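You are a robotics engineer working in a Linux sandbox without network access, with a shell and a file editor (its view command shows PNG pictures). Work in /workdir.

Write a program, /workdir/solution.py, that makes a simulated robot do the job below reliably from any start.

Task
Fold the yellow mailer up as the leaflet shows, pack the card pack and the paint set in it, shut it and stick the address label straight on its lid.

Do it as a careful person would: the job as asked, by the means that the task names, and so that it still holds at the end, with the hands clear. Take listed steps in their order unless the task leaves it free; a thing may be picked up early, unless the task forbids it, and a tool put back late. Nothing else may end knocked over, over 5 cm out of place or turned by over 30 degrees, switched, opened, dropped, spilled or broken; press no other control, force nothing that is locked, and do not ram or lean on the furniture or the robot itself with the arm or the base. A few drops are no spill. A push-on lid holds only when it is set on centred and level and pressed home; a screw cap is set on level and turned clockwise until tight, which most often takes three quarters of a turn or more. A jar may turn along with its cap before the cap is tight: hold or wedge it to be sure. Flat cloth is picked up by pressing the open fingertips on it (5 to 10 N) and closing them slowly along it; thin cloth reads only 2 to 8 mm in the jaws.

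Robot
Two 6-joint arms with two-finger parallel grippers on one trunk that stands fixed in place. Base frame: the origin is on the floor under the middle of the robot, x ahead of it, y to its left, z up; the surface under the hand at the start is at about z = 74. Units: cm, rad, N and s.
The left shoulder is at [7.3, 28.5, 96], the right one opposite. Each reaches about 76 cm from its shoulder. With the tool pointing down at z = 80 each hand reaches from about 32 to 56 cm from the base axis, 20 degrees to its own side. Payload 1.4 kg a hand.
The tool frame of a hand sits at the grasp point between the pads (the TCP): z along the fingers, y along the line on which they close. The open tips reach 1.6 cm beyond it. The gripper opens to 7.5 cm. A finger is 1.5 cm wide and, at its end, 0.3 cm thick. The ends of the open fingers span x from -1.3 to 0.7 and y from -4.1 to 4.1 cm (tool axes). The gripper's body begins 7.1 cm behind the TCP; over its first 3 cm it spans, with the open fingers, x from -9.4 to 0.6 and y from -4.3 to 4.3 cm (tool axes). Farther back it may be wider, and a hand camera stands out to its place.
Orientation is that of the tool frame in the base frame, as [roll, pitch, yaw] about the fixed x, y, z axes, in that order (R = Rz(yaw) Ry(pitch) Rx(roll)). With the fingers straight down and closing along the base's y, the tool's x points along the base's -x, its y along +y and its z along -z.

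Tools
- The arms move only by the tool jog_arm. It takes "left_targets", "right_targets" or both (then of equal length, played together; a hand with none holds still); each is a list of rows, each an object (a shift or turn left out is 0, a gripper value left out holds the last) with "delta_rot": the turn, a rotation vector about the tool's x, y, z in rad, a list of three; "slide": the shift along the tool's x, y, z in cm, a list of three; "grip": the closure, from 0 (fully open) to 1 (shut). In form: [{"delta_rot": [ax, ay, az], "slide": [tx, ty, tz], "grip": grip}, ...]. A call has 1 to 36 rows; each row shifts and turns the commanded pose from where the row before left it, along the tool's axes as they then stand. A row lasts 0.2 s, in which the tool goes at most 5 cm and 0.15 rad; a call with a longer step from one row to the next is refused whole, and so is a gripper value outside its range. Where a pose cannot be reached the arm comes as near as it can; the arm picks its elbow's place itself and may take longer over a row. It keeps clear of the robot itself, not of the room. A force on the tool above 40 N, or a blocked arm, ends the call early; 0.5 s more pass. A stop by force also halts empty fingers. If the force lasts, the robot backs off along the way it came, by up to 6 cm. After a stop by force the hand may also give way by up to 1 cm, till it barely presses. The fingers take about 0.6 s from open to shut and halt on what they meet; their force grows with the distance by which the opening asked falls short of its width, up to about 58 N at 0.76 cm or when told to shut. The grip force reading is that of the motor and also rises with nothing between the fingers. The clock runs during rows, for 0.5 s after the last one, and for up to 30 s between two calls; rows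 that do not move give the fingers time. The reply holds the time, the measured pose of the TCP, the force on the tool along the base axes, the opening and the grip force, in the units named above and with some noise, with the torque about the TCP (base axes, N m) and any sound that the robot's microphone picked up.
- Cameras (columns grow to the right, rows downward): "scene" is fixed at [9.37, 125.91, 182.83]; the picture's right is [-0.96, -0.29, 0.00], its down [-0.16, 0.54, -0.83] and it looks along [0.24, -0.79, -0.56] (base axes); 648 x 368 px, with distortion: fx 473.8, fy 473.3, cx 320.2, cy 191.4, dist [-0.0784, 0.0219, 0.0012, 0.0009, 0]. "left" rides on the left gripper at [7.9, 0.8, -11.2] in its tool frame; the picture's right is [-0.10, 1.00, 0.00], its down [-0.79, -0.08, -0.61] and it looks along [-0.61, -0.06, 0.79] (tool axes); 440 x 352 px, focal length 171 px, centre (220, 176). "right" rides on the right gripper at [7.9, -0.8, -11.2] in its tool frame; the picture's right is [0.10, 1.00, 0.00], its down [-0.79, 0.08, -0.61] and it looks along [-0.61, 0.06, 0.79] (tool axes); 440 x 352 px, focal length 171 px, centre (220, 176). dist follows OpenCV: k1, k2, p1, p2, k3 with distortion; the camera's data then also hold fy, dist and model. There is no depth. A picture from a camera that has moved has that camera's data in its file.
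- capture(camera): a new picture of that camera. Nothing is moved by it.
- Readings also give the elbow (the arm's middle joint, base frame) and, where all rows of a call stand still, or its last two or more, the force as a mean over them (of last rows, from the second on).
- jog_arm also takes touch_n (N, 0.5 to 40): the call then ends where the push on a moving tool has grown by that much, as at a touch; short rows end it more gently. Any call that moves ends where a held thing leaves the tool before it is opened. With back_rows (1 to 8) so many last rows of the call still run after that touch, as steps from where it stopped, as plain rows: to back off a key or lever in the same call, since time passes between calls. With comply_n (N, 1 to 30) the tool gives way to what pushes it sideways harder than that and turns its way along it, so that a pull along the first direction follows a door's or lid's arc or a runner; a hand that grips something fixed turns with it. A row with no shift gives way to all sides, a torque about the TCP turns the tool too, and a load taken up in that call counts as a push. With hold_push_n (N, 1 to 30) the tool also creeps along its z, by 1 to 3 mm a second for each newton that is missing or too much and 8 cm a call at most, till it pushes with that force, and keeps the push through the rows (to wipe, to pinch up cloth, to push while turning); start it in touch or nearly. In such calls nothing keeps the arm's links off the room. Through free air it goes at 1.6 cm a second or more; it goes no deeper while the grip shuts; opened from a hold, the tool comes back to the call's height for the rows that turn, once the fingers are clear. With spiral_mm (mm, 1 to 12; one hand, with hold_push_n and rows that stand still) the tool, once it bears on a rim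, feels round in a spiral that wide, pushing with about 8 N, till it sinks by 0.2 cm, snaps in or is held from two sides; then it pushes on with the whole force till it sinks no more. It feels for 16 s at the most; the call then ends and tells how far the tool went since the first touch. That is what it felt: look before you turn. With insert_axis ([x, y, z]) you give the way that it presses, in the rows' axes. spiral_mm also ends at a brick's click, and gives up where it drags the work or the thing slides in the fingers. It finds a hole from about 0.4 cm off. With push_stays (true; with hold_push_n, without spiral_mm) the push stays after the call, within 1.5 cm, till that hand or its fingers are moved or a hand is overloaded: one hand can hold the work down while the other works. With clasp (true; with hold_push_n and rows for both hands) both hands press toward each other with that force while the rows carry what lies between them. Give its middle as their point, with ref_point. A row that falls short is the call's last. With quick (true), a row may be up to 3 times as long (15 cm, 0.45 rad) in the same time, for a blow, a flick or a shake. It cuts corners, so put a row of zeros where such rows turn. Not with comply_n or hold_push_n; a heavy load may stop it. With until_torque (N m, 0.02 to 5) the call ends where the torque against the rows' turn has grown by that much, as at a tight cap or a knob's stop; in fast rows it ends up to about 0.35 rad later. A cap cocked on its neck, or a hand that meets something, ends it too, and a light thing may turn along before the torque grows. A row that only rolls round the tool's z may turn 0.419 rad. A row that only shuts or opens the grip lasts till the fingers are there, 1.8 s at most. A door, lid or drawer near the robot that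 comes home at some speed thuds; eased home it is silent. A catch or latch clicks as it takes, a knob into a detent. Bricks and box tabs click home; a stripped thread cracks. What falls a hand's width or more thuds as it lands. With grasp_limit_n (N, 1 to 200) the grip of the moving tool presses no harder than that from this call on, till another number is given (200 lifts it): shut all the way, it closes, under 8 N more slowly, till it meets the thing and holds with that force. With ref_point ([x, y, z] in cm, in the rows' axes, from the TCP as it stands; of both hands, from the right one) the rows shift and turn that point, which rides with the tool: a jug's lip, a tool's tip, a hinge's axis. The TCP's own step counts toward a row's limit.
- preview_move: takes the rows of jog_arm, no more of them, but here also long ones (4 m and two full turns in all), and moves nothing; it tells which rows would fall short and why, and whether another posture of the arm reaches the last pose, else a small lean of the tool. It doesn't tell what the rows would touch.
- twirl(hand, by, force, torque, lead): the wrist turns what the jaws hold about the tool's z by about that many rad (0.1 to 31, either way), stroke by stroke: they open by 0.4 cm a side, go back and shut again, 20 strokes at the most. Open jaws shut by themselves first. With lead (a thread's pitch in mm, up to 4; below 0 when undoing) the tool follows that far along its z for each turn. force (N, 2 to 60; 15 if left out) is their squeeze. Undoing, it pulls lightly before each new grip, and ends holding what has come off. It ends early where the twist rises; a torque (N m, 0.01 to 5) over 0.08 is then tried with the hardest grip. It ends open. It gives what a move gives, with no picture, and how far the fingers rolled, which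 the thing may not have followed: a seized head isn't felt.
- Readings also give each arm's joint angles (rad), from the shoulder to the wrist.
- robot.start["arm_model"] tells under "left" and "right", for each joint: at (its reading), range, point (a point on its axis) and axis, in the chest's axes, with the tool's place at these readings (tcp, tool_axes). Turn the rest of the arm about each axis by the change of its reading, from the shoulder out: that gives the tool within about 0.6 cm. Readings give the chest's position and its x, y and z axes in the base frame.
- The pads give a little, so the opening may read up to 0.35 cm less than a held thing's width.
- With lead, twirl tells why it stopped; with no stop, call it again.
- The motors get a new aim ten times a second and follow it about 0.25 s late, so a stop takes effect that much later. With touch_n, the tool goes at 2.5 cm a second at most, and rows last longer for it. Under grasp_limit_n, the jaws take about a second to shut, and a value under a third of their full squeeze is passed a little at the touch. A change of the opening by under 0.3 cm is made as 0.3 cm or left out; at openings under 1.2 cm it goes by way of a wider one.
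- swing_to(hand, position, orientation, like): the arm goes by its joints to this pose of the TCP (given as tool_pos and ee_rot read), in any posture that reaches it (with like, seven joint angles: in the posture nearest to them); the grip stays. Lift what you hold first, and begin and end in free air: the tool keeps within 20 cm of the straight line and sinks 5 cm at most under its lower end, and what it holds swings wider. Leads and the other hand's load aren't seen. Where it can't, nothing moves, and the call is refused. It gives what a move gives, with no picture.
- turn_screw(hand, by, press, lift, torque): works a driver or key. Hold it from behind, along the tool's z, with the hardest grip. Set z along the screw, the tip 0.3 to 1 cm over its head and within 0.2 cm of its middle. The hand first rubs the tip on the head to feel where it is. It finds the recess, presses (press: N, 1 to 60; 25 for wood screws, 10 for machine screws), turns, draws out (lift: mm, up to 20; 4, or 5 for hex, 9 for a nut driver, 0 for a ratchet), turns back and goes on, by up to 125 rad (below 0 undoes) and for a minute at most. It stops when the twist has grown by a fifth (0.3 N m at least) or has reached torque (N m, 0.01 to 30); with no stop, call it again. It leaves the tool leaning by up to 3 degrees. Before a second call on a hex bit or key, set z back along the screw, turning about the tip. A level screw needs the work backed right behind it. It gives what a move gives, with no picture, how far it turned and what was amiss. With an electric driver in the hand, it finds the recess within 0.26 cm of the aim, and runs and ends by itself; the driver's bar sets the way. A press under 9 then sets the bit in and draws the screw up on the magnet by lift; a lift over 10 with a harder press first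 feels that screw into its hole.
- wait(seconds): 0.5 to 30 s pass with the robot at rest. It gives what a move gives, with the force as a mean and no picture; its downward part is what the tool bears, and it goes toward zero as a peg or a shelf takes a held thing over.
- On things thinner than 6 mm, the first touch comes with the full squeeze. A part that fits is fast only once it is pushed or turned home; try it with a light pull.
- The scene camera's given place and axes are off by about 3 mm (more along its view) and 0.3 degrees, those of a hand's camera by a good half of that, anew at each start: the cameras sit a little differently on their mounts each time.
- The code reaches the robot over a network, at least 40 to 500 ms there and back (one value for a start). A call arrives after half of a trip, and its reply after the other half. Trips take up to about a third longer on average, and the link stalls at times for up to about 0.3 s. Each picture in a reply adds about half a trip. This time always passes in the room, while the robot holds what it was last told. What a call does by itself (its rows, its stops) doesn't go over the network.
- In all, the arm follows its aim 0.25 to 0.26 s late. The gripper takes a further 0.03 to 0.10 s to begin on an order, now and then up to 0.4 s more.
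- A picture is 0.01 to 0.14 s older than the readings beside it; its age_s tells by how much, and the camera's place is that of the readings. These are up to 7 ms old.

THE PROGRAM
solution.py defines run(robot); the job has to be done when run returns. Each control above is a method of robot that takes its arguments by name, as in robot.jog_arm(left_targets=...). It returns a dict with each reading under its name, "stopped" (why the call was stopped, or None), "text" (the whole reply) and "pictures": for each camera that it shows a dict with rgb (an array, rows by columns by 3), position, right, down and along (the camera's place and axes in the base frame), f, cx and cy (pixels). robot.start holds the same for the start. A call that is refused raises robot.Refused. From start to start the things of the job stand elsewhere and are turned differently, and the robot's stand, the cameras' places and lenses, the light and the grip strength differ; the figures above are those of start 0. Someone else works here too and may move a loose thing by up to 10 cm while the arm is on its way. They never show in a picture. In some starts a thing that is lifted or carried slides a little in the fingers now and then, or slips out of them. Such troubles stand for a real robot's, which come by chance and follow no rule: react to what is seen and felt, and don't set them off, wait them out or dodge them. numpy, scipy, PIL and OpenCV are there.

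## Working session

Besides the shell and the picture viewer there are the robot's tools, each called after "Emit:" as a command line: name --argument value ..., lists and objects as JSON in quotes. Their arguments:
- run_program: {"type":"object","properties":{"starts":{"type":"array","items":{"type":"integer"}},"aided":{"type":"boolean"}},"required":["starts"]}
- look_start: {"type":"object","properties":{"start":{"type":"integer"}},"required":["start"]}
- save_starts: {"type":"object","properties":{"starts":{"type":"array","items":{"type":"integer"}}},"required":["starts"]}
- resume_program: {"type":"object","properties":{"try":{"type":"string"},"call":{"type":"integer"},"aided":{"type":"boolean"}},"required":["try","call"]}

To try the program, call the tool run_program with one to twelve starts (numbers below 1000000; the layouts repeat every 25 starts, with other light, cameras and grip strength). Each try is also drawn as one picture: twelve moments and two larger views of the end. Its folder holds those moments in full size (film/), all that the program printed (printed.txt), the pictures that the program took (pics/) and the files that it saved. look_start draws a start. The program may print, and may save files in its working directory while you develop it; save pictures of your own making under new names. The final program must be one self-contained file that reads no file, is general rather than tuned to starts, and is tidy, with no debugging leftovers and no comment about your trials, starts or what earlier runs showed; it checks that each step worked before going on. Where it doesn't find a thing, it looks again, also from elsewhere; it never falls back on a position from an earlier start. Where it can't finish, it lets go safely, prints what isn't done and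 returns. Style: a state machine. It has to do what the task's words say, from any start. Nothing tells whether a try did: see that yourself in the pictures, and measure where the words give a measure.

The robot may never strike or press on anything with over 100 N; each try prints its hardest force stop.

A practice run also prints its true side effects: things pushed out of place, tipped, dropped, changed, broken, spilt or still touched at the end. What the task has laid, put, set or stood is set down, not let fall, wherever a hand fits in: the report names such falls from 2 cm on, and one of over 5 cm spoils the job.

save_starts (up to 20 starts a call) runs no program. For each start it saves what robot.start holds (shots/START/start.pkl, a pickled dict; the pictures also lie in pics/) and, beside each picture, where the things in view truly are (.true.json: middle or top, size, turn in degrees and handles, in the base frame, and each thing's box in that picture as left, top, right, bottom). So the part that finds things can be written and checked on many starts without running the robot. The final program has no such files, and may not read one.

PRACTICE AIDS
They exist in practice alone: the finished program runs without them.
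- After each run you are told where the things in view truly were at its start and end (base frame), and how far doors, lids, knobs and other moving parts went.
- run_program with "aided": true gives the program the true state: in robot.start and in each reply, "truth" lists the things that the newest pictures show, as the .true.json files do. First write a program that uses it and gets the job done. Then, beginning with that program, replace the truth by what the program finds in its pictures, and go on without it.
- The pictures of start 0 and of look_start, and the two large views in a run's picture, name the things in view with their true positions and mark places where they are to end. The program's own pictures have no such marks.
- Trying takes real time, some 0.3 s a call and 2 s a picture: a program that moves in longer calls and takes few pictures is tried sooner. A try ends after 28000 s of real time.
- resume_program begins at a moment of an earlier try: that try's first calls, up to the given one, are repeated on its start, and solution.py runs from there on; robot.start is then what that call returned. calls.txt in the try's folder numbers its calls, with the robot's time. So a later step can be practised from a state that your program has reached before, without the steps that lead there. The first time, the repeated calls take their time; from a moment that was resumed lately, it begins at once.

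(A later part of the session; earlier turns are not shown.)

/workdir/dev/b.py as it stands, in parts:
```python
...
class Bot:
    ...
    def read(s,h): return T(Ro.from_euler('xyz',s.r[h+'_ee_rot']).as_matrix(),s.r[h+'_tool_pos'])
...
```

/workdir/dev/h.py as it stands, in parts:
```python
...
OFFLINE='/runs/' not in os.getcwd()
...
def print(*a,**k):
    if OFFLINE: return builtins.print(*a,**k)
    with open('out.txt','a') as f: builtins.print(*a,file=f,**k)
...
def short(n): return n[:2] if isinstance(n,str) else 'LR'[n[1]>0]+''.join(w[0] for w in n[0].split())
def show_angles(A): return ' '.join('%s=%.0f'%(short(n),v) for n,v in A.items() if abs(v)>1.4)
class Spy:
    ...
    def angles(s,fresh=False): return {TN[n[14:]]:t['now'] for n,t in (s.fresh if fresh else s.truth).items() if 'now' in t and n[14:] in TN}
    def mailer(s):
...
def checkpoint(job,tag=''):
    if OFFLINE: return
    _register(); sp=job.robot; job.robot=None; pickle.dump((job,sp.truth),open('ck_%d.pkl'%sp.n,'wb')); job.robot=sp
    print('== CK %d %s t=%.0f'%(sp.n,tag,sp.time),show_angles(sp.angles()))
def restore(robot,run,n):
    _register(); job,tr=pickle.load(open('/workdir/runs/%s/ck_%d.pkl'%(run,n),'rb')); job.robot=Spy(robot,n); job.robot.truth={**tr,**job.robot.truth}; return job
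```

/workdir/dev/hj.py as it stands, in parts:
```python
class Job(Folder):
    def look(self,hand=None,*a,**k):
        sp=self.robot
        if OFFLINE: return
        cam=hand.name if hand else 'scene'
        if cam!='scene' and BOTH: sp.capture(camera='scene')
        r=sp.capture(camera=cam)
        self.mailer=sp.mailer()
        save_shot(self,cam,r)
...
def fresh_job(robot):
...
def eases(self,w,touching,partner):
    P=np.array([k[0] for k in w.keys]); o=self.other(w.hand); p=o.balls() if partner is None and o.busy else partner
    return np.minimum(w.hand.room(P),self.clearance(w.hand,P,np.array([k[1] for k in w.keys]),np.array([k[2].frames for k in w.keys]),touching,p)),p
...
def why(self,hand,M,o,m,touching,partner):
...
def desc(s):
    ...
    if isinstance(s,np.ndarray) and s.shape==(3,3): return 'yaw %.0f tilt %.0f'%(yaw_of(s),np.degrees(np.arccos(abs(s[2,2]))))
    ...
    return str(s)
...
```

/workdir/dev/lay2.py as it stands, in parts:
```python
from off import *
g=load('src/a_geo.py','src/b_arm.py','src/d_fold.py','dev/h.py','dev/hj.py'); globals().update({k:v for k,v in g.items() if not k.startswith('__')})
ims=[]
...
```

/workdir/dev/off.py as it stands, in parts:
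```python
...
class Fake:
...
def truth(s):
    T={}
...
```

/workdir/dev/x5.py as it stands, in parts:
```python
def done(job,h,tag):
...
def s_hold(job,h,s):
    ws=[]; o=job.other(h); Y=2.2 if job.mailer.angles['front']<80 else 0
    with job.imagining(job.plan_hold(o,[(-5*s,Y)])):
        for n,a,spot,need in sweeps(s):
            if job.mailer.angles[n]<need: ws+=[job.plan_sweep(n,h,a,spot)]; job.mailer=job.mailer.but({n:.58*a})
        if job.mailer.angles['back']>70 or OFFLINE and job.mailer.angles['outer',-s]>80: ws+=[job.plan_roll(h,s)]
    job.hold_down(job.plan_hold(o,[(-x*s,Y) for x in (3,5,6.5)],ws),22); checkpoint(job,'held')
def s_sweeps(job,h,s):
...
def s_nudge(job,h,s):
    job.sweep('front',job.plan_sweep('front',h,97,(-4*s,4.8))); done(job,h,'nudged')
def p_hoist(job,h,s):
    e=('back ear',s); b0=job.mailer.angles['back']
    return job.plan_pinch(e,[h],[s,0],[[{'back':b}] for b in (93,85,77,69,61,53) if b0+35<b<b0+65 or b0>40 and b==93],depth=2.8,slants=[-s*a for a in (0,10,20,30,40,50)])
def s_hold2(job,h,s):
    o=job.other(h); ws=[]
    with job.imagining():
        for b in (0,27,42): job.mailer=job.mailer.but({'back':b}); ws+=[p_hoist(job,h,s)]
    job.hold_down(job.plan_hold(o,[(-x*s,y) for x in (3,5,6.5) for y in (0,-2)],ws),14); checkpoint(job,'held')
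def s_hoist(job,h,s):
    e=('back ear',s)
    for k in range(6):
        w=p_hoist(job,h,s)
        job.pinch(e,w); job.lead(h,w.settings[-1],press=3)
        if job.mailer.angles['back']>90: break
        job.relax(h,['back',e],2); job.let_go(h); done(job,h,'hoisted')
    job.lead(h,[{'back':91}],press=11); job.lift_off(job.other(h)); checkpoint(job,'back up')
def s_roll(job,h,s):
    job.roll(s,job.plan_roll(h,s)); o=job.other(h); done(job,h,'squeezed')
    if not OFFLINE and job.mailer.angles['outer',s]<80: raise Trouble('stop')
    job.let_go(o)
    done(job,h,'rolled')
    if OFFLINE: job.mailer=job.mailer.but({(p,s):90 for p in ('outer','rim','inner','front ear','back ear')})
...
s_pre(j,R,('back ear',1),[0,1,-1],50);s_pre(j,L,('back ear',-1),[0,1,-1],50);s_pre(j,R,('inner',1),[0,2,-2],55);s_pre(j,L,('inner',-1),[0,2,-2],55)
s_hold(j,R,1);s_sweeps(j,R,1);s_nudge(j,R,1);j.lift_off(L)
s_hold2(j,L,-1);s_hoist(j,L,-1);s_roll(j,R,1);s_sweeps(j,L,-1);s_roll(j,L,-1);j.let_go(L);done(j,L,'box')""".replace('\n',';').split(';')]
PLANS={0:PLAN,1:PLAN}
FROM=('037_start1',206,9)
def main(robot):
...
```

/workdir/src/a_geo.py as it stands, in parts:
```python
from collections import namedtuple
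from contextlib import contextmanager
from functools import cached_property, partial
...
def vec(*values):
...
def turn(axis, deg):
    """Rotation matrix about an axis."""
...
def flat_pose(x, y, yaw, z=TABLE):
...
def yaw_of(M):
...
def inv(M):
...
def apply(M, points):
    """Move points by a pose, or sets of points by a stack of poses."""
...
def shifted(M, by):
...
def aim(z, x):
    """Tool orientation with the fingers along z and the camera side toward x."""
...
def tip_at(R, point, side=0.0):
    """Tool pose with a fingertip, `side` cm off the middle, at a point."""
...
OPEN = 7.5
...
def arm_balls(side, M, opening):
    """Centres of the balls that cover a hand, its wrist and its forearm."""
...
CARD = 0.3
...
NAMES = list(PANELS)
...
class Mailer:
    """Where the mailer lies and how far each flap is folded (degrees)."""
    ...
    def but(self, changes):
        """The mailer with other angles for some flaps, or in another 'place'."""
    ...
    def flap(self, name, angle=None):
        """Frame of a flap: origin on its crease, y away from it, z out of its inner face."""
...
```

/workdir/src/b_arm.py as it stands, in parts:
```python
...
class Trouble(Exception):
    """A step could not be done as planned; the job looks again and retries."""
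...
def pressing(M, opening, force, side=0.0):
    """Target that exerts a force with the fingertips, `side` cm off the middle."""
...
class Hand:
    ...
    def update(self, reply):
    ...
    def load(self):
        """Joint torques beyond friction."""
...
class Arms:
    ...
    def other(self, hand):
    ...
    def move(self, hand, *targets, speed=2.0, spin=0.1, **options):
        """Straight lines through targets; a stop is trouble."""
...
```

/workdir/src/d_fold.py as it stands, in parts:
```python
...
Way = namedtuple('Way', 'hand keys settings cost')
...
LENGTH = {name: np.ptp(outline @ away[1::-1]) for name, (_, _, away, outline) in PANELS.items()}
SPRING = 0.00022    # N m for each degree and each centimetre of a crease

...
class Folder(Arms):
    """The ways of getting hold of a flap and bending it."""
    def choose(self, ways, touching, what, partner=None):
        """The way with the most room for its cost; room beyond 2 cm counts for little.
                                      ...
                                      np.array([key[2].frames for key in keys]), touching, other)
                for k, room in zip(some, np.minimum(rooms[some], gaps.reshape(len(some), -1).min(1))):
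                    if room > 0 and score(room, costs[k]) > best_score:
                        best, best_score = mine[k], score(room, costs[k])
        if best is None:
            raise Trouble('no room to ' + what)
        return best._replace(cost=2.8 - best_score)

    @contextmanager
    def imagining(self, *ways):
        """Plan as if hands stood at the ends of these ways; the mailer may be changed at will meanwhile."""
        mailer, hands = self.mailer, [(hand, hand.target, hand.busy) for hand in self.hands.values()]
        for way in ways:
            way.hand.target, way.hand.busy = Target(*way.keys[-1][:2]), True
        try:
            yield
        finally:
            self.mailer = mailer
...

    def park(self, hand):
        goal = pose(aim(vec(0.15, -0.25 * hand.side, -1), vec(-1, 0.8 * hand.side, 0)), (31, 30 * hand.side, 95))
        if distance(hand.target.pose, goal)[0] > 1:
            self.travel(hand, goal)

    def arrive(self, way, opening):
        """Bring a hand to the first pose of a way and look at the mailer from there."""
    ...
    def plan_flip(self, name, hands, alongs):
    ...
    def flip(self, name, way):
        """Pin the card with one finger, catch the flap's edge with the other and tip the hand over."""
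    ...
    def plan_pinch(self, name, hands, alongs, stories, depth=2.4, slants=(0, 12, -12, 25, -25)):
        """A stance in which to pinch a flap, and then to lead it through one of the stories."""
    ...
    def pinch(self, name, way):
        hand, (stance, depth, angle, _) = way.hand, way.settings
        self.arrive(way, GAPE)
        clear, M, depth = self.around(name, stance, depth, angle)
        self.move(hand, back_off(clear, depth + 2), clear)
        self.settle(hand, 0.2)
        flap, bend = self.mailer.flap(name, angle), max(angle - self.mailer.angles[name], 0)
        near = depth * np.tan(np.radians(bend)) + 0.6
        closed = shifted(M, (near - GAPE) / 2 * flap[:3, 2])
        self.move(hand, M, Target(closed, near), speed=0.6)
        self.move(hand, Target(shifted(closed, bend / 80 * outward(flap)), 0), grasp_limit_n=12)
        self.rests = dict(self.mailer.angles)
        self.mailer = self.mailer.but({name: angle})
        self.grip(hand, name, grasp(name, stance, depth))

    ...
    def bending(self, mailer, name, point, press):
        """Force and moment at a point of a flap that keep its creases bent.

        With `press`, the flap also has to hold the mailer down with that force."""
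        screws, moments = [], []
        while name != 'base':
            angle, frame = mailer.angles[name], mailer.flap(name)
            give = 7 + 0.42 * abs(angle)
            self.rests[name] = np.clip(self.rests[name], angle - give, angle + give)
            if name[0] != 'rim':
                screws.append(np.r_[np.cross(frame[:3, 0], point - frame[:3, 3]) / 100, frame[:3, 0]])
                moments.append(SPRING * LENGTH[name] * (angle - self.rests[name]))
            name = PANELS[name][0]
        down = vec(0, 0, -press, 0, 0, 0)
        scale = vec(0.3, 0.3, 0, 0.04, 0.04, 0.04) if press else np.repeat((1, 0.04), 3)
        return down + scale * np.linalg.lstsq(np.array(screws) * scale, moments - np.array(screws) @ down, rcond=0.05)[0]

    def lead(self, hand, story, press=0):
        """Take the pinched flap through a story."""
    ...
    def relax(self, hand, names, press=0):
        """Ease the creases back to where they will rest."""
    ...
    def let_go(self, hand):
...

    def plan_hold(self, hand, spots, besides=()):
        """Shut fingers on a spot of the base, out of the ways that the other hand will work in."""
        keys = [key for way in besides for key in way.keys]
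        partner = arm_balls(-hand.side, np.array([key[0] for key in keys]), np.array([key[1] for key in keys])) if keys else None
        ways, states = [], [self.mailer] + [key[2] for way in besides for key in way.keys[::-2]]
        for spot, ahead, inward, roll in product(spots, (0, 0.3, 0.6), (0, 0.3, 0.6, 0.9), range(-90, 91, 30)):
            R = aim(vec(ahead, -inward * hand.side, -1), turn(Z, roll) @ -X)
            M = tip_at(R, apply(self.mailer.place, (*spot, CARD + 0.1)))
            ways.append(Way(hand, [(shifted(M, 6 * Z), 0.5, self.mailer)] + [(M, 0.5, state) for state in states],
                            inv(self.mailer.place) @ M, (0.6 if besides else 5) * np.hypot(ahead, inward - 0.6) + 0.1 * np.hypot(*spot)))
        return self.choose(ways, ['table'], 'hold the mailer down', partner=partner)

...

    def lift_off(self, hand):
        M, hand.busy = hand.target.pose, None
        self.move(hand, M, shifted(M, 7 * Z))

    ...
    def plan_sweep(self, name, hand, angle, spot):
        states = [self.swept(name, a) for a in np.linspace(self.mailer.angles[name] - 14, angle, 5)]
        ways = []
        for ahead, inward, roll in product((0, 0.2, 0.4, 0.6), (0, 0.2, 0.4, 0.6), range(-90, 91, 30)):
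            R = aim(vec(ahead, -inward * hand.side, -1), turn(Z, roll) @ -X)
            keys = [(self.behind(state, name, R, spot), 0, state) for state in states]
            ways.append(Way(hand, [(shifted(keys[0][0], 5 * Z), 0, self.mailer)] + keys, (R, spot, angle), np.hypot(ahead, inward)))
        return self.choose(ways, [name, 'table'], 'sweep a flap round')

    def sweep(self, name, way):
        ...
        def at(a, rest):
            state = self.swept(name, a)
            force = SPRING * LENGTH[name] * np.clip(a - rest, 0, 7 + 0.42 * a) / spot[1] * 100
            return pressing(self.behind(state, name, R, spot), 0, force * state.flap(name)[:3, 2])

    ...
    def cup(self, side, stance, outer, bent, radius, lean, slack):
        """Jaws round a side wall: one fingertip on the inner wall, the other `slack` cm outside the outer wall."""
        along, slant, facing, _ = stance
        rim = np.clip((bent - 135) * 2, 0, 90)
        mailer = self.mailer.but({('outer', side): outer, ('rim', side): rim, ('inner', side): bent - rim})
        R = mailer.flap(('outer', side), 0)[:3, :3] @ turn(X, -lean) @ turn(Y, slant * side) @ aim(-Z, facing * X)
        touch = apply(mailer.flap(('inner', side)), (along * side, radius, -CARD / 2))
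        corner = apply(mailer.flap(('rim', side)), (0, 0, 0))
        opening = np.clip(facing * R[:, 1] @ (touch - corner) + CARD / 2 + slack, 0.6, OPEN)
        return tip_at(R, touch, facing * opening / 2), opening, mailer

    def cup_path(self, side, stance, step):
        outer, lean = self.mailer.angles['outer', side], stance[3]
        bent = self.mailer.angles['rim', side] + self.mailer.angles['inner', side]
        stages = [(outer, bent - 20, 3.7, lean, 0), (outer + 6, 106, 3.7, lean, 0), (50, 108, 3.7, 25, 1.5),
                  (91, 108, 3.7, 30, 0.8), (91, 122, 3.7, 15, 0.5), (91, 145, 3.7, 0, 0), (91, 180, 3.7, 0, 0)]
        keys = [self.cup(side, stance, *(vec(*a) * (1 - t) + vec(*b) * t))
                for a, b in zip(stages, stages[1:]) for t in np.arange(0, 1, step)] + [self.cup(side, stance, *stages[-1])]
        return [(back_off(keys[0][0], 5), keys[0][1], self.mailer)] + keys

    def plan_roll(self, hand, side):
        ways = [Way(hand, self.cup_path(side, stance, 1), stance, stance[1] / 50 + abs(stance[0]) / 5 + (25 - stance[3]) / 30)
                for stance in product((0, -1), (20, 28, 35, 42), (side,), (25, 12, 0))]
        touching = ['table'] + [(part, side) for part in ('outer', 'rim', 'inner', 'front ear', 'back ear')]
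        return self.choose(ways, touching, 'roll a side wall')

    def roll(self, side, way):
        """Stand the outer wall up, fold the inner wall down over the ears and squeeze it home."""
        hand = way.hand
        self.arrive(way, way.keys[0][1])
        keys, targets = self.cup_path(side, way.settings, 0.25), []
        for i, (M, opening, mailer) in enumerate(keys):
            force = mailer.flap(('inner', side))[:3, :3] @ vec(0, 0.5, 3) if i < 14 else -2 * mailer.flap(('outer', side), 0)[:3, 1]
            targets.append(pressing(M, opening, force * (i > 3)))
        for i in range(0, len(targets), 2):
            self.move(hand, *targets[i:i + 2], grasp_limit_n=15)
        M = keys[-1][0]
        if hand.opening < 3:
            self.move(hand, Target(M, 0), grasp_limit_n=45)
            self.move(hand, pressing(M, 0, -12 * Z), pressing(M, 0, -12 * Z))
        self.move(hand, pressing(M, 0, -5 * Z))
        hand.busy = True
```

View /workdir/v/a.png

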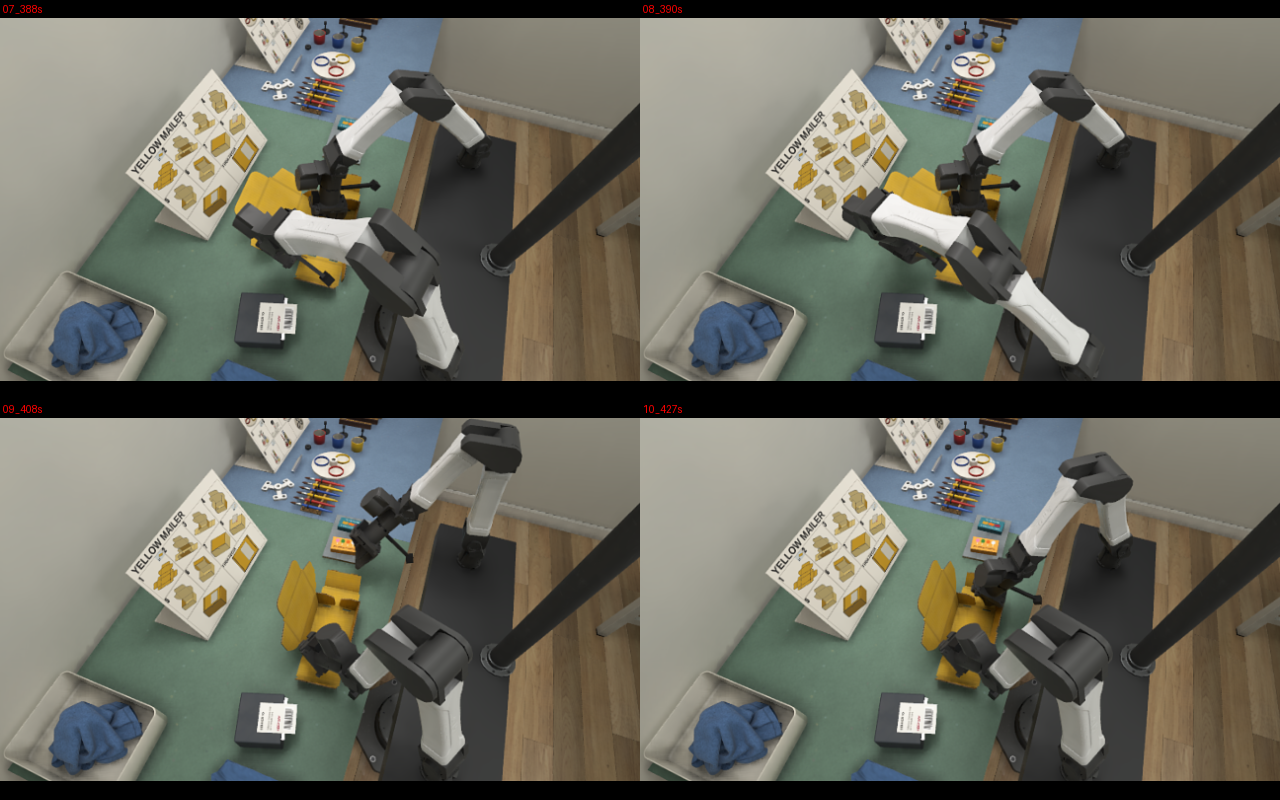

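```bash
cd /workdir; python3 - <<'E'
p='src/d_fold.py'; s=open(p).read()
a=s.index("        stages = [(outer, bent - 20"); b=s.index("        keys = [self.cup(side")
s=s[:a]+"""        stages = [(outer, bent - 22, 3.6, lean, 1.5), (outer + 8, 95, 3.4, lean, 0.6), (70, 104, 3.4, lean - 5, 0),
                  (92, 108, 3.6, lean - 15, 0), (92, 125, 3.8, 15, 0), (92, 150, 3.9, 0, 0), (92, 180, 3.9, 0, 0)]
"""+s[b:]
s=s.replace("""        corner = apply(mailer.flap(('rim', side)), (0, 0, 0))
""","""        corner = apply(mailer.flap(('rim', side)), (0, 0.3, 0))
""")
s=s.replace("(25 - stance[3]) / 30)","(50 - stance[3]) / 15)").replace("(side,), (25, 12, 0))]","(side,), (50, 42, 35))]")
s=s.replace("force = mailer.flap(('inner', side))[:3, :3] @ vec(0, 0.5, 3) if i < 14 else -2 * mailer.flap(('outer', side), 0)[:3, 1]","force = 2 * mailer.flap(('outer', side))[:3, 2]")
open(p,'w').write(s)
p='dev/x5.py'; s=open(p).read()
s=s.replace("def p_hoist","""def s_lift(job,h,s):
    o,i=('outer',s),('inner',s)
    w=job.plan_pinch(i,[h],[0,2*s,-2*s],[[{o:48,i:t-48},{o:96,i:t-96}] for t in (138,128,118)],slants=[s*a for a in (0,12,25,35)]); job.pinch(i,w)
    job.lead(h,w.settings[-1]); job.relax(h,[o,i]); job.let_go(h); done(job,h,'lifted')
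def p_hoist""")
s=s.replace("s_nudge(j,R,1);j.lift_off(L)","s_nudge(j,R,1);s_lift(j,R,1);j.lift_off(L)").replace("s_sweeps(j,L,-1);","s_sweeps(j,L,-1);s_lift(j,L,-1);")
s=s.replace("        for b in (0,27,42): job.mailer=job.mailer.but({'back':b}); ws+=[p_hoist(job,h,s)]\n","        for b in (0,27,42): job.mailer=job.mailer.but({'back':b}); ws+=[p_hoist(job,h,s)]\n        k=ws[-1].keys; k.append((*k[-1][:2],job.mailer.but({'back':103})))\n")
s=s.replace("job.lead(h,[{'back':91}],press=11); job.lift_off(job.other(h));","job.lift_off(job.other(h)); job.lead(h,[{'back':99}],press=9); job.mailer=job.mailer.but({'back':90});")
s=s.replace("(93,85,77,69,61,53) if b0+35<b<b0+65 or b0>40 and b==93","(95,87,79,71,62,54) if b0+35<b<b0+65 or b0>40 and b==95")
open(p,'w').write(s)
E
cd dev; ./o x5.py | tail -26; cd ..; dev/mk dev/x5.py
```

```text
 => led fr=63 Rbe=65 Ri=74 Lbe=65 [39.  0.] -90
 > flip a flap left ((-2, -25, -1), 48) cost 2.7 k1 feeder/finger9:0.8 Lfe/finger4:3.0
 flip 0.0
 > pinch a flap left ((-2, -25, -1), 2.4, 78, (Li=140)) cost 3.9 k1 feeder/finger9:0.6 trunk/cam:4.8
 => led fr=63 Rbe=65 Ri=74 Lbe=65 Li=74 [39.  0.] -90
 > hold the mailer down left xy -5.8 2.2 yaw -113 tilt 31 cost 2.0 k1 Lbe/body:1.3 table/body:6.6
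 > sweep a flap round right (yaw -88 tilt 16, (-4, 4.8), 160) cost 0.9 k5 other:3.1 Rfe/finger0:4.3
 > sweep a flap round right (yaw 180 tilt 0, (-0.4, 4), 148) cost 0.9 k1 fr/finger5:1.9 trunk/cam:2.7
 > sweep a flap round right (yaw 150 tilt 0, (0, 4), 152) cost 0.7 k5 ba/finger0:2.6 reach:3.1
 > hold the mailer down left xy -3.8 2.2 yaw -113 tilt 31 cost 2.2 k0 other:1.0 Lbe/finger7:6.6
 > sweep a flap round right (yaw -90 tilt 22, (-4, 4.8), 160) cost 1.1 k5 other:2.4 Ri/cam:3.3
 => swept fr=93 Rbe=65 Ri=74 Lbe=65 Li=74 [39.  0.] -90
 > sweep a flap round right (yaw 180 tilt 0, (-0.4, 4), 148) cost 0.9 k1 fr/finger5:1.9 trunk/cam:2.7
 => swept fr=93 Rfe=86 Rbe=65 Ri=74 Lbe=65 Li=74 [39.  0.] -90
 > sweep a flap round right (yaw -151 tilt 11, (0, 4), 152) cost 0.9 k5 ba/finger0:2.5 other:3.0
 => swept fr=93 Rfe=86 Rbe=88 Ri=74 Lbe=65 Li=74 [39.  0.] -90
 > sweep a flap round right (yaw 150 tilt 0, (-4, 4.8), 97) cost 0.6 k5 other:3.2 Rfe/finger3:3.6
 => nudged fr=93 Rfe=86 Rbe=88 Ri=74 Lbe=65 Li=74 [39.  0.] -90
 > pinch a flap right ((2, 35, 1), 2.4, 74.2, (Ro=48 Ri=70, Ro=96 Ri=22)) cost 4.1 k0 trunk/cam:0.1 j3:6.8
 => lifted fr=93 Rfe=86 Rbe=88 Ro=49 Ri=38 Lbe=65 Li=74 [39.  0.] -90
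 > pinch a flap left ((-1, 0, -1), 2.8, 82.92, (ba=54)) cost 1.3 k3 Lfe/cam:2.0 table/cam:2.6
 > pinch a flap left ((0, 30, -1), 2.8, 64.92, (ba=87)) cost 1.5 k3 table/cam:1.8 fr/body:1.9
 > pinch a flap left ((0, 40, -1), 2.8, 64.92, (ba=95)) cost 1.8 k3 fr/body:1.7 table/cam:2.1
  best [ 0.3 -0.1 -0.1 -0.1 -0.1 -0.1 -0.1 -0.1 -0.1 -0.1 -0.1] right xy 3.4 -0.8 yaw -20 tilt 34 fr/finger10:-0.1 other:0.3
TROUBLE no room to hold the mailer down
cpu 19.291601181030273
```

```bash
cd /workdir; python3 - <<'E'
p='dev/x5.py'; s=open(p).read()
a=s.index("def s_hoist"); b=s.index("def s_roll")
s=s[:a]+'''def s_hoist(job,h,s):
    e=('back ear',s)
    for k in range(5):
        if job.mailer.angles['back']>37: break
        w=p_hoist(job,h,s)
        job.pinch(e,w); job.lead(h,w.settings[-1],press=3)
        job.relax(h,['back',e],2); job.let_go(h); done(job,h,'hoisted')
    job.lift_off(job.other(h))
def s_prop(job,h,s):
    e=('back ear',s); w=p_hoist(job,h,s); job.pinch(e,w); job.lead(h,w.settings[-1],press=4)
    job.lead(h,[{'back':99}],press=9); job.mailer=job.mailer.but({'back':90}); checkpoint(job,'back up')
'''+s[b:]
a=s.index("s_hold(j,R,1);"); b=s.index("s_roll(j,R,1)")
s=s[:a]+"s_hold2(j,L,-1);s_hoist(j,L,-1)\ns_hold(j,R,1);s_sweeps(j,R,1);s_nudge(j,R,1);s_lift(j,R,1);j.lift_off(L)\ns_prop(j,L,-1);"+s[b:]
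s=s.replace("FROM=('037_start1',206,9)","FROM=('036_start1',162,6)")
s=s.replace("        if job.mailer.angles['back']>70 or","        ws+=[p_lift(job,h,s)]\n        if job.mailer.angles['back']>70 or")
s=s.replace("""def s_lift(job,h,s):
    o,i=('outer',s),('inner',s)
    w=job.plan_pinch(i,[h],[0,2*s,-2*s],[[{o:48,i:t-48},{o:96,i:t-96}] for t in (138,128,118)],slants=[s*a for a in (0,12,25,35)]); job.pinch(i,w)
""","""def p_lift(job,h,s):
    o,i=('outer',s),('inner',s)
    return job.plan_pinch(i,[h],[0,2*s,-2*s],[[{o:48,i:t-48},{o:96,i:t-96}] for t in (138,128,118,108)],slants=[s*a for a in (0,12,25,35)])
def s_lift(job,h,s):
    o,i=('outer',s),('inner',s); w=p_lift(job,h,s); job.pinch(i,w)
""")
s=s.replace("b0>40 and b==95","b0>37 and b==95")
open(p,'w').write(s)
E
cd dev; ./o x5.py | tail -n +20 | grep -v '=>'; cd ..; dev/mk dev/x5.py
```

```text
 > pinch a flap left ((-1, 10, -1), 2.8, 64.92, (ba=54)) cost 2.7 k0 j4:0.7 reach:1.5
 > pinch a flap left ((0, 30, -1), 2.8, 64.92, (ba=87)) cost 2.1 k3 Lfe/cam:1.2 table/cam:1.8
 > pinch a flap left ((0, 40, -1), 2.8, 64.92, (ba=95)) cost 1.8 k3 Lfe/cam:1.6 table/cam:2.1
 > hold the mailer down right xy 3.0 -0.8 yaw -157 tilt 31 cost 2.2 k1 fr/body:1.4 other:2.6
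 > pinch a flap left ((-1, 10, -1), 2.8, 64.92, (ba=54)) cost 2.7 k0 j4:0.7 reach:1.5
 > pinch a flap left ((0, 30, -1), 2.8, 64.92, (ba=87)) cost 2.1 k3 Lfe/cam:1.2 table/cam:1.8
 > hold the mailer down left xy -5.5 2.2 yaw -180 tilt 17 cost 2.7 k1 Li/cam:2.9 feeder/cam:5.6
 > sweep a flap round right (yaw 121 tilt 16, (-4, 4.8), 160) cost 2.2 k1 trunk/cam:0.8 Rfe/finger5:1.1
 > sweep a flap round right (yaw 119 tilt 11, (-0.4, 4), 148) cost 1.4 k5 fr/finger4:1.6 other:2.3
 > sweep a flap round right (yaw 180 tilt 11, (0, 4), 152) cost 1.0 k5 ba/finger1:2.0 other:2.2
  best [ 0.1  3.5  3.5  1.  -2.7  3.5 -0.9] right ((2, 35, 1), 2.4, 74.2, (Ro=48 Ri=60, Ro=96 Ri=12)) other:-2.7 trunk/cam:3.6
TROUBLE no room to pinch a flap
cpu 9.626802206039429
```

```bash
cd /workdir/dev; cat > lab.py <<'E'
from off import *
g=load('src/a_geo.py','src/b_arm.py','src/d_fold.py',*([f for f in ('src/e_pack.py',) if os.path.exists('/workdir/'+f)]),'dev/h.py','dev/hj.py'); globals().update({k:v for k,v in g.items() if not k.startswith('__')})
def mk(st=1,at=(39,0,-90),**A):
    g['TRUTH']=truth(st); job=fresh_job(Fake(g,st)); N={short(n):n for n in NAMES}
    if at: job.mailer=Mailer(flat_pose(*at),{N[k]:v for k,v in A.items()})
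    return job,job.hands[1],job.hands[-1]
def explain(f,key,n=12):
    "best way for each value of key(settings)"
    old=Folder.choose
    def ch(self,ways,touching,what,partner=None):
        G={}
        for w in ways: G.setdefault((w.hand.name[0],key(w.settings)),[]).append(w)
        for k,W in list(G.items())[:n]:
            w=max(W,key=lambda w:min(eases(self,w,touching,partner)[0].min(),2)-w.cost); e,p=eases(self,w,touching,partner); j=int(np.argmin(e))
            print(k,desc(w.settings),'k%d'%j,why(self,w.hand,*w.keys[j],touching,p))
    Folder.choose=ch
    try: f()
    finally: Folder.choose=old
E
cat > t6.py <<'E'
from lab import *
o,i=('outer',1),('inner',1)
for ba in (0,42):
  job,L,R=mk(fr=83,ba=ba,Rfe=89,Rbe=89,Ri=68,Li=68,Lbe=62)
  for t in (118,138):
    print(ba,t); explain(lambda:job.plan_pinch(i,[R],[0,2,-2],[[{o:48,i:t-48},{o:96,i:t-96}]],slants=[-12,0,12,25,35]),lambda s:s[0][1])
E
python3 t6.py
```

```text
0 118
('r', -12) ((2, -12, -1), 2.4, 125, (Ro=48 Ri=70, Ro=96 Ri=22)) k1 j6:-6.7 fr/finger9:1.7
('r', 0) ((2, 0, 1), 2.4, 68, (Ro=48 Ri=70, Ro=96 Ri=22)) k4 j4:-1.8 reach:3.7
('r', 12) ((0, 12, 1), 2.4, 68, (Ro=48 Ri=70, Ro=96 Ri=22)) k4 j4:2.9 Rr/finger0:4.3
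('r', 25) ((0, 25, 1), 2.4, 68, (Ro=48 Ri=70, Ro=96 Ri=22)) k3 Rfe/finger0:4.0 trunk/cam:6.8
('r', 35) ((0, 35, 1), 2.4, 68, (Ro=48 Ri=70, Ro=96 Ri=22)) k0 trunk/cam:2.1 j3:7.3
0 138
('r', -12) ((2, -12, 1), 2.4, 68, (Ro=48 Ri=90, Ro=96 Ri=42)) k4 j4:-13.8 reach:-11.8
('r', 0) ((2, 0, -1), 2.4, 125, (Ro=48 Ri=90, Ro=96 Ri=42)) k4 j4:-7.3 reach:3.6
('r', 12) ((2, 12, -1), 2.4, 125, (Ro=48 Ri=90, Ro=96 Ri=42)) k1 j6:-7.4 fr/body:1.6
('r', 25) ((2, 25, 1), 2.4, 68, (Ro=48 Ri=90, Ro=96 Ri=42)) k4 j4:-1.2 Rr/finger0:4.3
('r', 35) ((0, 35, 1), 2.4, 68, (Ro=48 Ri=90, Ro=96 Ri=42)) k0 trunk/cam:2.1 j3:7.3
42 118
('r', -12) ((2, -12, -1), 2.4, 125, (Ro=48 Ri=70, Ro=96 Ri=22)) k1 j6:-6.7 fr/finger9:1.7
('r', 0) ((2, 0, 1), 2.4, 68, (Ro=48 Ri=70, Ro=96 Ri=22)) k4 j4:-1.8 reach:3.7
('r', 12) ((0, 12, 1), 2.4, 68, (Ro=48 Ri=70, Ro=96 Ri=22)) k4 j4:2.9 Rr/finger0:4.3
('r', 25) ((0, 25, 1), 2.4, 68, (Ro=48 Ri=70, Ro=96 Ri=22)) k3 Rfe/finger0:4.0 trunk/cam:6.8
('r', 35) ((0, 35, 1), 2.4, 68, (Ro=48 Ri=70, Ro=96 Ri=22)) k0 trunk/cam:2.1 j3:7.3
42 138
('r', -12) ((2, -12, 1), 2.4, 68, (Ro=48 Ri=90, Ro=96 Ri=42)) k4 j4:-13.8 reach:-11.8
('r', 0) ((2, 0, -1), 2.4, 125, (Ro=48 Ri=90, Ro=96 Ri=42)) k4 j4:-7.3 reach:3.6
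('r', 12) ((2, 12, -1), 2.4, 125, (Ro=48 Ri=90, Ro=96 Ri=42)) k1 j6:-7.4 fr/body:1.6
('r', 25) ((2, 25, 1), 2.4, 68, (Ro=48 Ri=90, Ro=96 Ri=42)) k4 j4:-1.2 Rr/finger0:4.3
('r', 35) ((0, 35, 1), 2.4, 68, (Ro=48 Ri=90, Ro=96 Ri=42)) k0 trunk/cam:2.1 j3:7.3
```

```bash
cd /workdir; python3 - <<'E'
p='src/d_fold.py'; s=open(p).read()
a=s.index("    @contextmanager\n    def imagining"); b=s.index("    def park(")
s=s[:a]+s[b:]
a=s.index("    def plan_hold("); b=s.index("    def lift_off(")
s=s[:a]+'''    def plan_hold(self, hand, beside):
        """Shut fingers on the base, out of the way in which the other hand will work."""
        partner = arm_balls(-hand.side, np.array([key[0] for key in beside.keys]), np.array([key[1] for key in beside.keys]))
        ways, states = [], [self.mailer] + [key[2] for key in beside.keys[::-2]]
        for x, y, ahead, inward, roll in product((3, 5.5), (-2, 2), (0, 0.3, 0.6), (0.3, 0.6, 0.9), range(-90, 91, 30)):
            R = aim(vec(ahead, -inward * hand.side, -1), turn(Z, roll) @ -X)
            M = tip_at(R, apply(self.mailer.place, (-x * hand.side, y, CARD + 0.1)))
            ways.append(Way(hand, [(shifted(M, 6 * Z), 0.5, self.mailer)] + [(M, 0.5, state) for state in states],
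                            inv(self.mailer.place) @ M, np.hypot(ahead, inward - 0.6) + 0.1 * x))
        return self.choose(ways, ['table'], 'hold the mailer down', partner=partner)

    def steadied(self, hand, plan, force=20):
        """A way from `plan`, with the other hand holding the mailer down clear of it."""
        holder = self.other(hand)
        if holder.busy:
            with suppress(Trouble):
                way = plan()
                if way.cost < 2.4:
                    return way
            self.lift_off(holder)
        way = plan()
        hold = self.plan_hold(holder, way)
        self.arrive(hold, 0.5)
        M = self.mailer.place @ hold.settings
        self.move(holder, shifted(M, 0.7 * Z), M, pressing(M, 0.5, -force * Z), speed=1.5)
        holder.busy = True
        return way

'''+s[b:]
s=s.replace("SPRING = 0.00022    # N m for each degree and each centimetre of a crease","YIELD = 0.0135    # N m that bend one centimetre of a crease for good")
s=s.replace("moments.append(SPRING * LENGTH[name] * (angle - self.rests[name]))","moments.append(YIELD * LENGTH[name] * (angle - self.rests[name]) / give)")
s=s.replace("force = SPRING * LENGTH[name] * np.clip(a - rest, 0, 7 + 0.42 * a) / spot[1] * 100","force = YIELD * LENGTH[name] * np.clip((a - rest) / (7 + 0.42 * a), 0, 1) / spot[1] * 100")
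open(p,'w').write(s)
p='src/a_geo.py'; s=open(p).read()
s=s.replace("import contextmanager","import suppress")
open(p,'w').write(s)
E
cat > dev/x5.py <<'E'

def done(job,h,tag):
    job.look(h); print(' =>',tag,show_angles(job.mailer.angles),job.mailer.place[:2,3],round(yaw_of(job.mailer.place))); checkpoint(job,tag)
def s_flip(job,hs,n,A,need):
    f=job.plan_flip(n,hs,A); job.arrive(f,OPEN)
    for k in range(6):
        if job.mailer.angles[n]>need: break
        job.flip(n,f); job.look(f.hand); print(' flip',job.mailer.angles[n])
        if OFFLINE: job.mailer=job.mailer.but({n:21})
    checkpoint(job,'flipped')
def s_carry(job,hs,*p):
    w=job.plan_pinch('front',hs,[-4.5,4.5],[[{'place':flat_pose(*p)},{'front':a}] for a in (120,110,100)]); job.pinch('front',w); h=w.hand
    job.lead(h,w.settings[-1][:1],press=1); job.lead(h,w.settings[-1][1:],press=6); job.relax(h,['front'],3); job.let_go(h); done(job,h,'carried')
def s_pre(job,h,n,A,need):
    s_flip(job,[h],n,A,15)
    if job.mailer.angles[n]>need: return
    w=job.plan_pinch(n,[h],A,[[{n:a}] for a in (140,132,124,116)]); job.pinch(n,w)
    job.lead(h,w.settings[-1],press=5); job.relax(h,[n],3); job.let_go(h); done(job,h,'led')
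def held(job,h,plan): return plan() if job.mailer.angles['outer',h.side]>80 else job.steadied(h,plan)
def sweeps(s): return [('front',160,(-4*s,4.8),76),(('front ear',s),148,(-.4*s,4),80),(('back ear',s),152,(0,4),82)]
def s_sweeps(job,h,s):
    for n,a,spot,need in sweeps(s):
        for k in range(2):
            if job.mailer.angles[n]<need: job.sweep(n,held(job,h,lambda:job.plan_sweep(n,h,a,spot))); done(job,h,'swept')
def s_nudge(job,h,s):
    job.sweep('front',held(job,h,lambda:job.plan_sweep('front',h,97,(-4*s,4.8)))); done(job,h,'nudged')
def s_lift(job,h,s):
    o,i=('outer',s),('inner',s)
    w=held(job,h,lambda:job.plan_pinch(i,[h],[0,2*s,-2*s],[[{o:48,i:t-48},{o:96,i:t-96}] for t in (120,)],slants=[s*a for a in (0,12,25,35)])); job.pinch(i,w)
    job.lead(h,w.settings[-1]); job.relax(h,[o,i]); job.let_go(h); done(job,h,'lifted')
def p_hoist(job,h,s):
    e=('back ear',s); b0=job.mailer.angles['back']
    return job.plan_pinch(e,[h],[s,0],[[{'back':b}] for b in (95,87,79,71,62,54) if b0+35<b<b0+65 or b0>37 and b==95],depth=2.8,slants=[-s*a for a in (0,10,20,30,40,50)])
def s_hoist(job,h,s):
    e=('back ear',s)
    for k in range(5):
        if job.mailer.angles['back']>37: break
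        w=job.steadied(h,lambda:p_hoist(job,h,s),12)
        job.pinch(e,w); job.lead(h,w.settings[-1],press=3)
        job.relax(h,['back',e],2); job.let_go(h); done(job,h,'hoisted')
    job.lift_off(job.other(h))
def s_prop(job,h,s):
    e=('back ear',s); w=p_hoist(job,h,s); job.pinch(e,w); job.lead(h,w.settings[-1],press=4)
    job.lead(h,[{'back':97}],press=9); job.mailer=job.mailer.but({'back':90}); checkpoint(job,'back up')
def s_roll(job,h,s):
    job.roll(s,job.plan_roll(h,s)); o=job.other(h); done(job,h,'squeezed')
    if not OFFLINE and job.mailer.angles['outer',s]<80: raise Trouble('stop')
    job.let_go(o)
    done(job,h,'rolled')
    if OFFLINE: job.mailer=job.mailer.but({(p,s):90 for p in ('outer','rim','inner','front ear','back ear')})
PLAN=[eval('lambda j,L,R:'+c) for c in """s_flip(j,[L,R],'front',[-4.5,4.5,-7,7],20);s_carry(j,[L,R],39,0,-90)
s_pre(j,R,('back ear',1),[0,1,-1],50);s_pre(j,L,('back ear',-1),[0,1,-1],50);s_pre(j,R,('inner',1),[0,2,-2],55);s_pre(j,L,('inner',-1),[0,2,-2],55)
s_hoist(j,L,-1);s_sweeps(j,R,1);s_nudge(j,R,1);s_lift(j,R,1);j.lift_off(L)
s_prop(j,L,-1);s_roll(j,R,1);s_sweeps(j,L,-1);s_lift(j,L,-1);s_roll(j,L,-1);j.let_go(L);done(j,L,'box')""".replace('\n',';').split(';')]
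PLANS={0:PLAN,1:PLAN}
FROM=('036_start1',162,6)
def main(robot):
    job=restore(robot,*FROM[:2]) if FROM and not OFFLINE else fresh_job(robot); L,R=job.hands[1],job.hands[-1]
    for f in PLANS[VAR][FROM[2] if FROM and not OFFLINE else 0:]: f(job,L,R)
E
cd dev; ./o x5.py | tail -n +20 | grep -v '=>'; cd ..; dev/mk dev/x5.py
```

```text
 > pinch a flap left ((-1, 10, -1), 2.8, 64.92, (ba=54)) cost 2.7 k0 j4:0.7 reach:1.5
 > hold the mailer down right xy 3.8 -2.0 yaw -67 tilt 31 cost 1.1 k1 Rfe/cam:2.0 table/body:6.6
 > pinch a flap left ((0, 30, -1), 2.8, 64.92, (ba=87)) cost 2.1 k3 Lfe/cam:1.2 table/cam:1.8
 > sweep a flap round right (yaw -90 tilt 0, (-4, 4.8), 160) cost 0.4 k1 Rfe/finger4:4.1 trunk/body:6.2
  best [ 0.5 -0.3 -0.3 -0.3 -0.3] left xy -6.5 1.3 yaw -73 tilt 47 Lbe/finger9:-0.3 other:2.2
TROUBLE no room to hold the mailer down
cpu 5.741667985916138
```

```bash
cd /workdir; python3 - <<'E'
p='dev/x5.py'; s=open(p).read()
a=s.index("def s_hoist"); b=s.index("def s_roll")
s=s[:a]+'''def s_brace(job,h,s):
    w=job.plan_pinch('front',[h],[4.5*s,3*s],[[{'front':89}]],slants=[s*a for a in (0,12,25)]); job.pinch('front',w); job.lead(h,w.settings[-1],press=3); job.lead(h,[{}],press=10); checkpoint(job,'braced')
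def s_hoist(job,h,s):
    e=('back ear',s); o=job.other(h)
    for k in range(5):
        w=p_hoist(job,h,s); job.pinch(e,w)
        if w.settings[-1][0]['back']>90: break
        job.lead(h,w.settings[-1],press=3); job.relax(h,['back',e],2); job.let_go(h); done(job,h,'hoisted')
    job.lead(h,[{}],press=4); job.relax(o,['front'],2); job.let_go(o); job.park(o)
    job.lead(h,w.settings[-1],press=4); job.lead(h,[{'back':97}],press=9); job.mailer=job.mailer.but({'back':90}); checkpoint(job,'back up')
'''+s[b:]
s=s.replace("s_hoist(j,L,-1);s_sweeps(j,R,1);s_nudge(j,R,1);s_lift(j,R,1);j.lift_off(L)\ns_prop(j,L,-1);","s_sweeps(j,R,1);s_lift(j,R,1);j.lift_off(L);s_brace(j,R,1);s_hoist(j,L,-1)\n")
s=s.replace("FROM=('036_start1',162,6)","FROM=('036_start1',198,7)")
open(p,'w').write(s)
p='src/d_fold.py'; s=open(p).read()
s=s.replace("        self.rests = dict(self.mailer.angles)\n","        self.rests[name] = self.mailer.angles[name]\n        self.rests = {**self.mailer.angles, **({'front': self.rests['front']} if 'front' in self.rests and self.other(hand).busy and name != 'front' else {})}\n") if 0 else s
open(p,'w').write(s)
E
cd dev; ./o x5.py | tail -n +20 | grep -v '=>'; cd ..; dev/mk dev/x5.py
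```

```text
 > sweep a flap round right (yaw -90 tilt 0, (-4, 4.8), 160) cost 0.4 k1 Rfe/finger4:4.1 trunk/body:6.2
  best [ 0.5  0.1  0.1  0.7 -0.2] left xy -6.5 1.3 yaw -73 tilt 47 Lfe/cam:-0.2 other:2.2
TROUBLE no room to hold the mailer down
cpu 5.399683713912964
```

```bash
cd /workdir; python3 - <<'E'
p='src/d_fold.py'; s=open(p).read()
s=s.replace("""(R, spot, angle), np.hypot(ahead, inward)))""","""(R, spot, angle),
                            np.hypot(ahead, inward - 0.2) + 0.6 * abs(R[1, 0])))""")
s=s.replace("product((3, 5.5), (-2, 2), (0, 0.3, 0.6), (0.3, 0.6, 0.9)","product((3, 5.5), (-1, 2.2), (0, 0.3, 0.6), (0.3, 0.6, 0.9)")
open(p,'w').write(s)
E
cd dev; ./o x5.py | tail -n +20 | grep -v '=>'; cd ..; dev/mk dev/x5.py
```

```text
 > sweep a flap round right (yaw -121 tilt 11, (-4, 4.8), 160) cost 1.1 k2 Rfe/finger4:2.9 trunk/cam:6.1
 > hold the mailer down left xy -6.3 2.2 yaw -113 tilt 31 cost 2.1 k0 other:1.2 Lbe/finger4:4.9
 > sweep a flap round right (yaw 180 tilt 11, (-0.4, 4), 148) cost 0.8 k5 fr/finger2:2.0 other:7.4
 > sweep a flap round right (yaw 180 tilt 11, (0, 4), 152) cost 0.7 k5 ba/finger0:2.5 reach:4.5
 > pinch a flap right ((0, 35, 1), 2.4, 74.2, (Ro=48 Ri=72, Ro=96 Ri=24)) cost 3.0 k4 other:0.4 Rr/finger0:4.3
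 > pinch a flap right ((-2, 25, 1), 2.4, 74.2, (Ro=48 Ri=72, Ro=96 Ri=24)) cost 0.8 k3 Rbe/finger1:4.0 trunk/cam:8.8
 > hold the mailer down left xy -6.5 -1.3 yaw -82 tilt 43 cost 2.8 k1 Li/body:0.9 other:3.5
 > pinch a flap right ((3, 0, -1), 2.4, 92.8, (fr=89)) cost 0.8 k2 Lfe/finger5:2.2 j4:9.3
  best [ 0.6  0.8  0.7 -3.2 -3.2] left ((-1, 0, -1), 2.8, 64.92, (ba=62)) other:-3.2 table/cam:-0.5
TROUBLE no room to pinch a flap
cpu 12.653517484664917
```

```bash
cd /workdir; sed -i "s/\[4.5\*s,3\*s\],\[\[{'front':89}\]\],slants=\[s\*a for a in (0,12,25)\]/[-5*s],[[{'front':89}]],slants=[-s*a for a in (15,25)]/" dev/x5.py; cd dev; ./o x5.py | tail -n +28 | grep -v '=>'; cd ..; dev/mk dev/x5.py
```

```text
 > pinch a flap right ((0, 35, 1), 2.4, 74.2, (Ro=48 Ri=72, Ro=96 Ri=24)) cost 3.0 k4 other:0.4 Rr/finger0:4.3
 > pinch a flap right ((-2, 25, 1), 2.4, 74.2, (Ro=48 Ri=72, Ro=96 Ri=24)) cost 0.8 k3 Rbe/finger1:4.0 trunk/cam:8.8
 > hold the mailer down left xy -6.5 -1.3 yaw -82 tilt 43 cost 2.8 k1 Li/body:0.9 other:3.5
 > pinch a flap right ((-5, -15, -1), 2.4, 92.8, (fr=89)) cost 1.2 k2 Ri/cam:1.9 trunk/body:11.9
 > pinch a flap left ((-1, 0, -1), 2.8, 82.92, (ba=54)) cost 1.6 k3 Lfe/cam:1.7 other:2.2
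 > pinch a flap left ((0, 30, -1), 2.8, 64.92, (ba=87)) cost 1.5 k3 table/cam:1.8 fr/body:2.0
 > pinch a flap left ((0, 40, -1), 2.8, 64.92, (ba=95)) cost 1.7 k3 fr/body:1.7 table/cam:2.1
 > roll a side wall right (0, 35, 1, 50) cost 1.6 k7 fr/finger7:1.9 trunk/cam:5.5
 > sweep a flap round left (yaw 121 tilt 24, (0.4, 4), 148) cost 2.1 k5 fr/finger2:1.5 other:2.5
 > sweep a flap round left (yaw 82 tilt 29, (0, 4), 152) cost 2.7 k3 Lfe/finger2:1.1 feeder/cam:3.8
  best [ 3.5  1.3  2.6 -2.5 -3.2 -0.4 -2.1] left ((0, -12, -1), 2.4, 74.2, (Lo=48 Li=72, Lo=96 Li=24)) other:-3.2 tu/link0:-1.7
TROUBLE no room to pinch a flap
cpu 16.762012004852295
```

Emit:
resume_program --try "036_start1" --call 198 --aided true

```text
start 1: the program ran to its end; ended at 472 s after 118 calls; force stops 0; side effects: parcel right side is still touched; parcel right inner is still touched; picture: runs/041_start1/film.png
truly, at the start (base frame, cm): yellow mailer middle [36.7, 1.4, 74.1], turned -88.0 degrees; card pack middle [44.5, -31.8, 76.0], turned -172.0 degrees; yellow mailer inside top [37.1, 1.4, 74.3], turned -88.0 degrees; paint set middle [45.1, -41.8, 76.0], turned -179.0 degrees; address label middle [42.7, 30.3, 81.5], turned -73.0 degrees; yellow mailer left front ear middle [27.6, 12.8, 74.1], turned to -0.0 degrees (shut 90.0, open 0.0); yellow mailer left outer wall middle [36.4, 13.8, 74.1], turned to -0.0 degrees (shut 90.0, open 0.0); yellow mailer left wall top middle [36.3, 17.2, 74.1], turned to 0.0 degrees (shut 90.0, open 0.0); yellow mailer front wall middle [27.8, 1.2, 74.1], turned to 0.0 degrees (shut 90.0, open 0.0); yellow mailer left inner wall middle [36.2, 20.5, 74.1], turned to 0.0 degrees (shut 90.0, open 0.0); yellow mailer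 left back ear middle [45.2, 13.3, 74.1], turned to 0.0 degrees (shut 90.0, open 0.0); yellow mailer back wall middle [45.7, 1.7, 74.1], turned to -0.0 degrees (shut 90.0, open 0.0); yellow mailer right inner wall middle [37.2, -17.7, 74.1], turned to 0.0 degrees (shut 90.0, open 0.0); yellow mailer right wall top middle [37.1, -14.3, 74.1], turned to 0.0 degrees (shut 90.0, open 0.0); yellow mailer right front ear middle [28.2, -10.4, 74.1], turned to -0.0 degrees (shut 90.0, open 0.0); yellow mailer right outer wall middle [37.1, -11.0, 74.1], turned to -0.0 degrees (shut 90.0, open 0.0)
truly, at the end (base frame, cm): yellow mailer middle [41.0, 0.4, 74.1], turned -92.0 degrees; card pack middle [44.5, -31.8, 76.0], turned -172.0 degrees; yellow mailer inside top [41.4, 0.4, 74.3], turned -92.0 degrees; paint set middle [45.1, -41.8, 76.0], turned -179.0 degrees; address label middle [42.7, 30.3, 81.5], turned -73.0 degrees; yellow mailer right wall top middle [40.7, -8.6, 80.5], turned to 51.2 degrees (shut 90.0, open 0.0); yellow mailer right inner wall middle [40.7, -8.1, 77.7], turned to 124.8 degrees (shut 90.0, open 0.0); yellow mailer right outer wall middle [40.7, -8.9, 77.2], turned to 90.5 degrees (shut 90.0, open 0.0); yellow mailer right front ear middle [37.1, -8.5, 77.3], turned to 90.0 degrees (shut 90.0, open 0.0); yellow mailer left lid wing middle [47.2, 10.7, 86.1], turned to 0.2 degrees (shut 90.0, open 0.0); yellow mailer left back ear middle [44.6, 9.1, 77.0], turned to 93.4 degrees (shut 90.0, open 0.0); yellow mailer right lid wing middle [46.6, -10.2, 86.1], turned to -1.5 degrees (shut 90.0, open 0.0); yellow mailer left front ear middle [37.7, 9.4, 77.3], turned to 93.4 degrees (shut 90.0, open 0.0); yellow mailer left inner wall middle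 [41.6, 17.6, 77.0], turned to 68.9 degrees (shut 90.0, open 0.0); yellow mailer left outer wall middle [41.5, 12.8, 74.2], turned to 0.2 degrees (shut 90.0, open 0.0); yellow mailer left wall top middle [41.6, 16.2, 74.2], turned to -0.5 degrees (shut 90.0, open 0.0)
truly, parts that move: yellow mailer left front ear turns from 90 (shut) to 0 (open) degrees: -0 at the start, -8.4 to 168.1 on the way, 93.4 at the end; yellow mailer left outer wall turns from 90 (shut) to 0 (open) degrees: -0 at the start, -0 to 0.3 on the way, 0.2 at the end; yellow mailer left wall top turns from 90 (shut) to 0 (open) degrees: 0 at the start, -0.6 to 0 on the way, -0.5 at the end; yellow mailer front wall turns from 90 (shut) to 0 (open) degrees: 0 at the start, 0 to 91.6 on the way, 84 at the end; yellow mailer left inner wall turns from 90 (shut) to 0 (open) degrees: 0 at the start, 0 to 69.2 on the way, 68.9 at the end; yellow mailer left back ear turns from 90 (shut) to 0 (open) degrees: 0 at the start, 0 to 170.5 on the way, 93.4 at the end; yellow mailer back wall turns from 90 (shut) to 0 (open) degrees: -0 at the start, -2.8 to 92.1 on the way, 90.9 at the end; yellow mailer right inner wall turns from 90 (shut) to 0 (open) degrees: 0 at the start, 0 to 135.9 on the way, 124.8 at the end
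```

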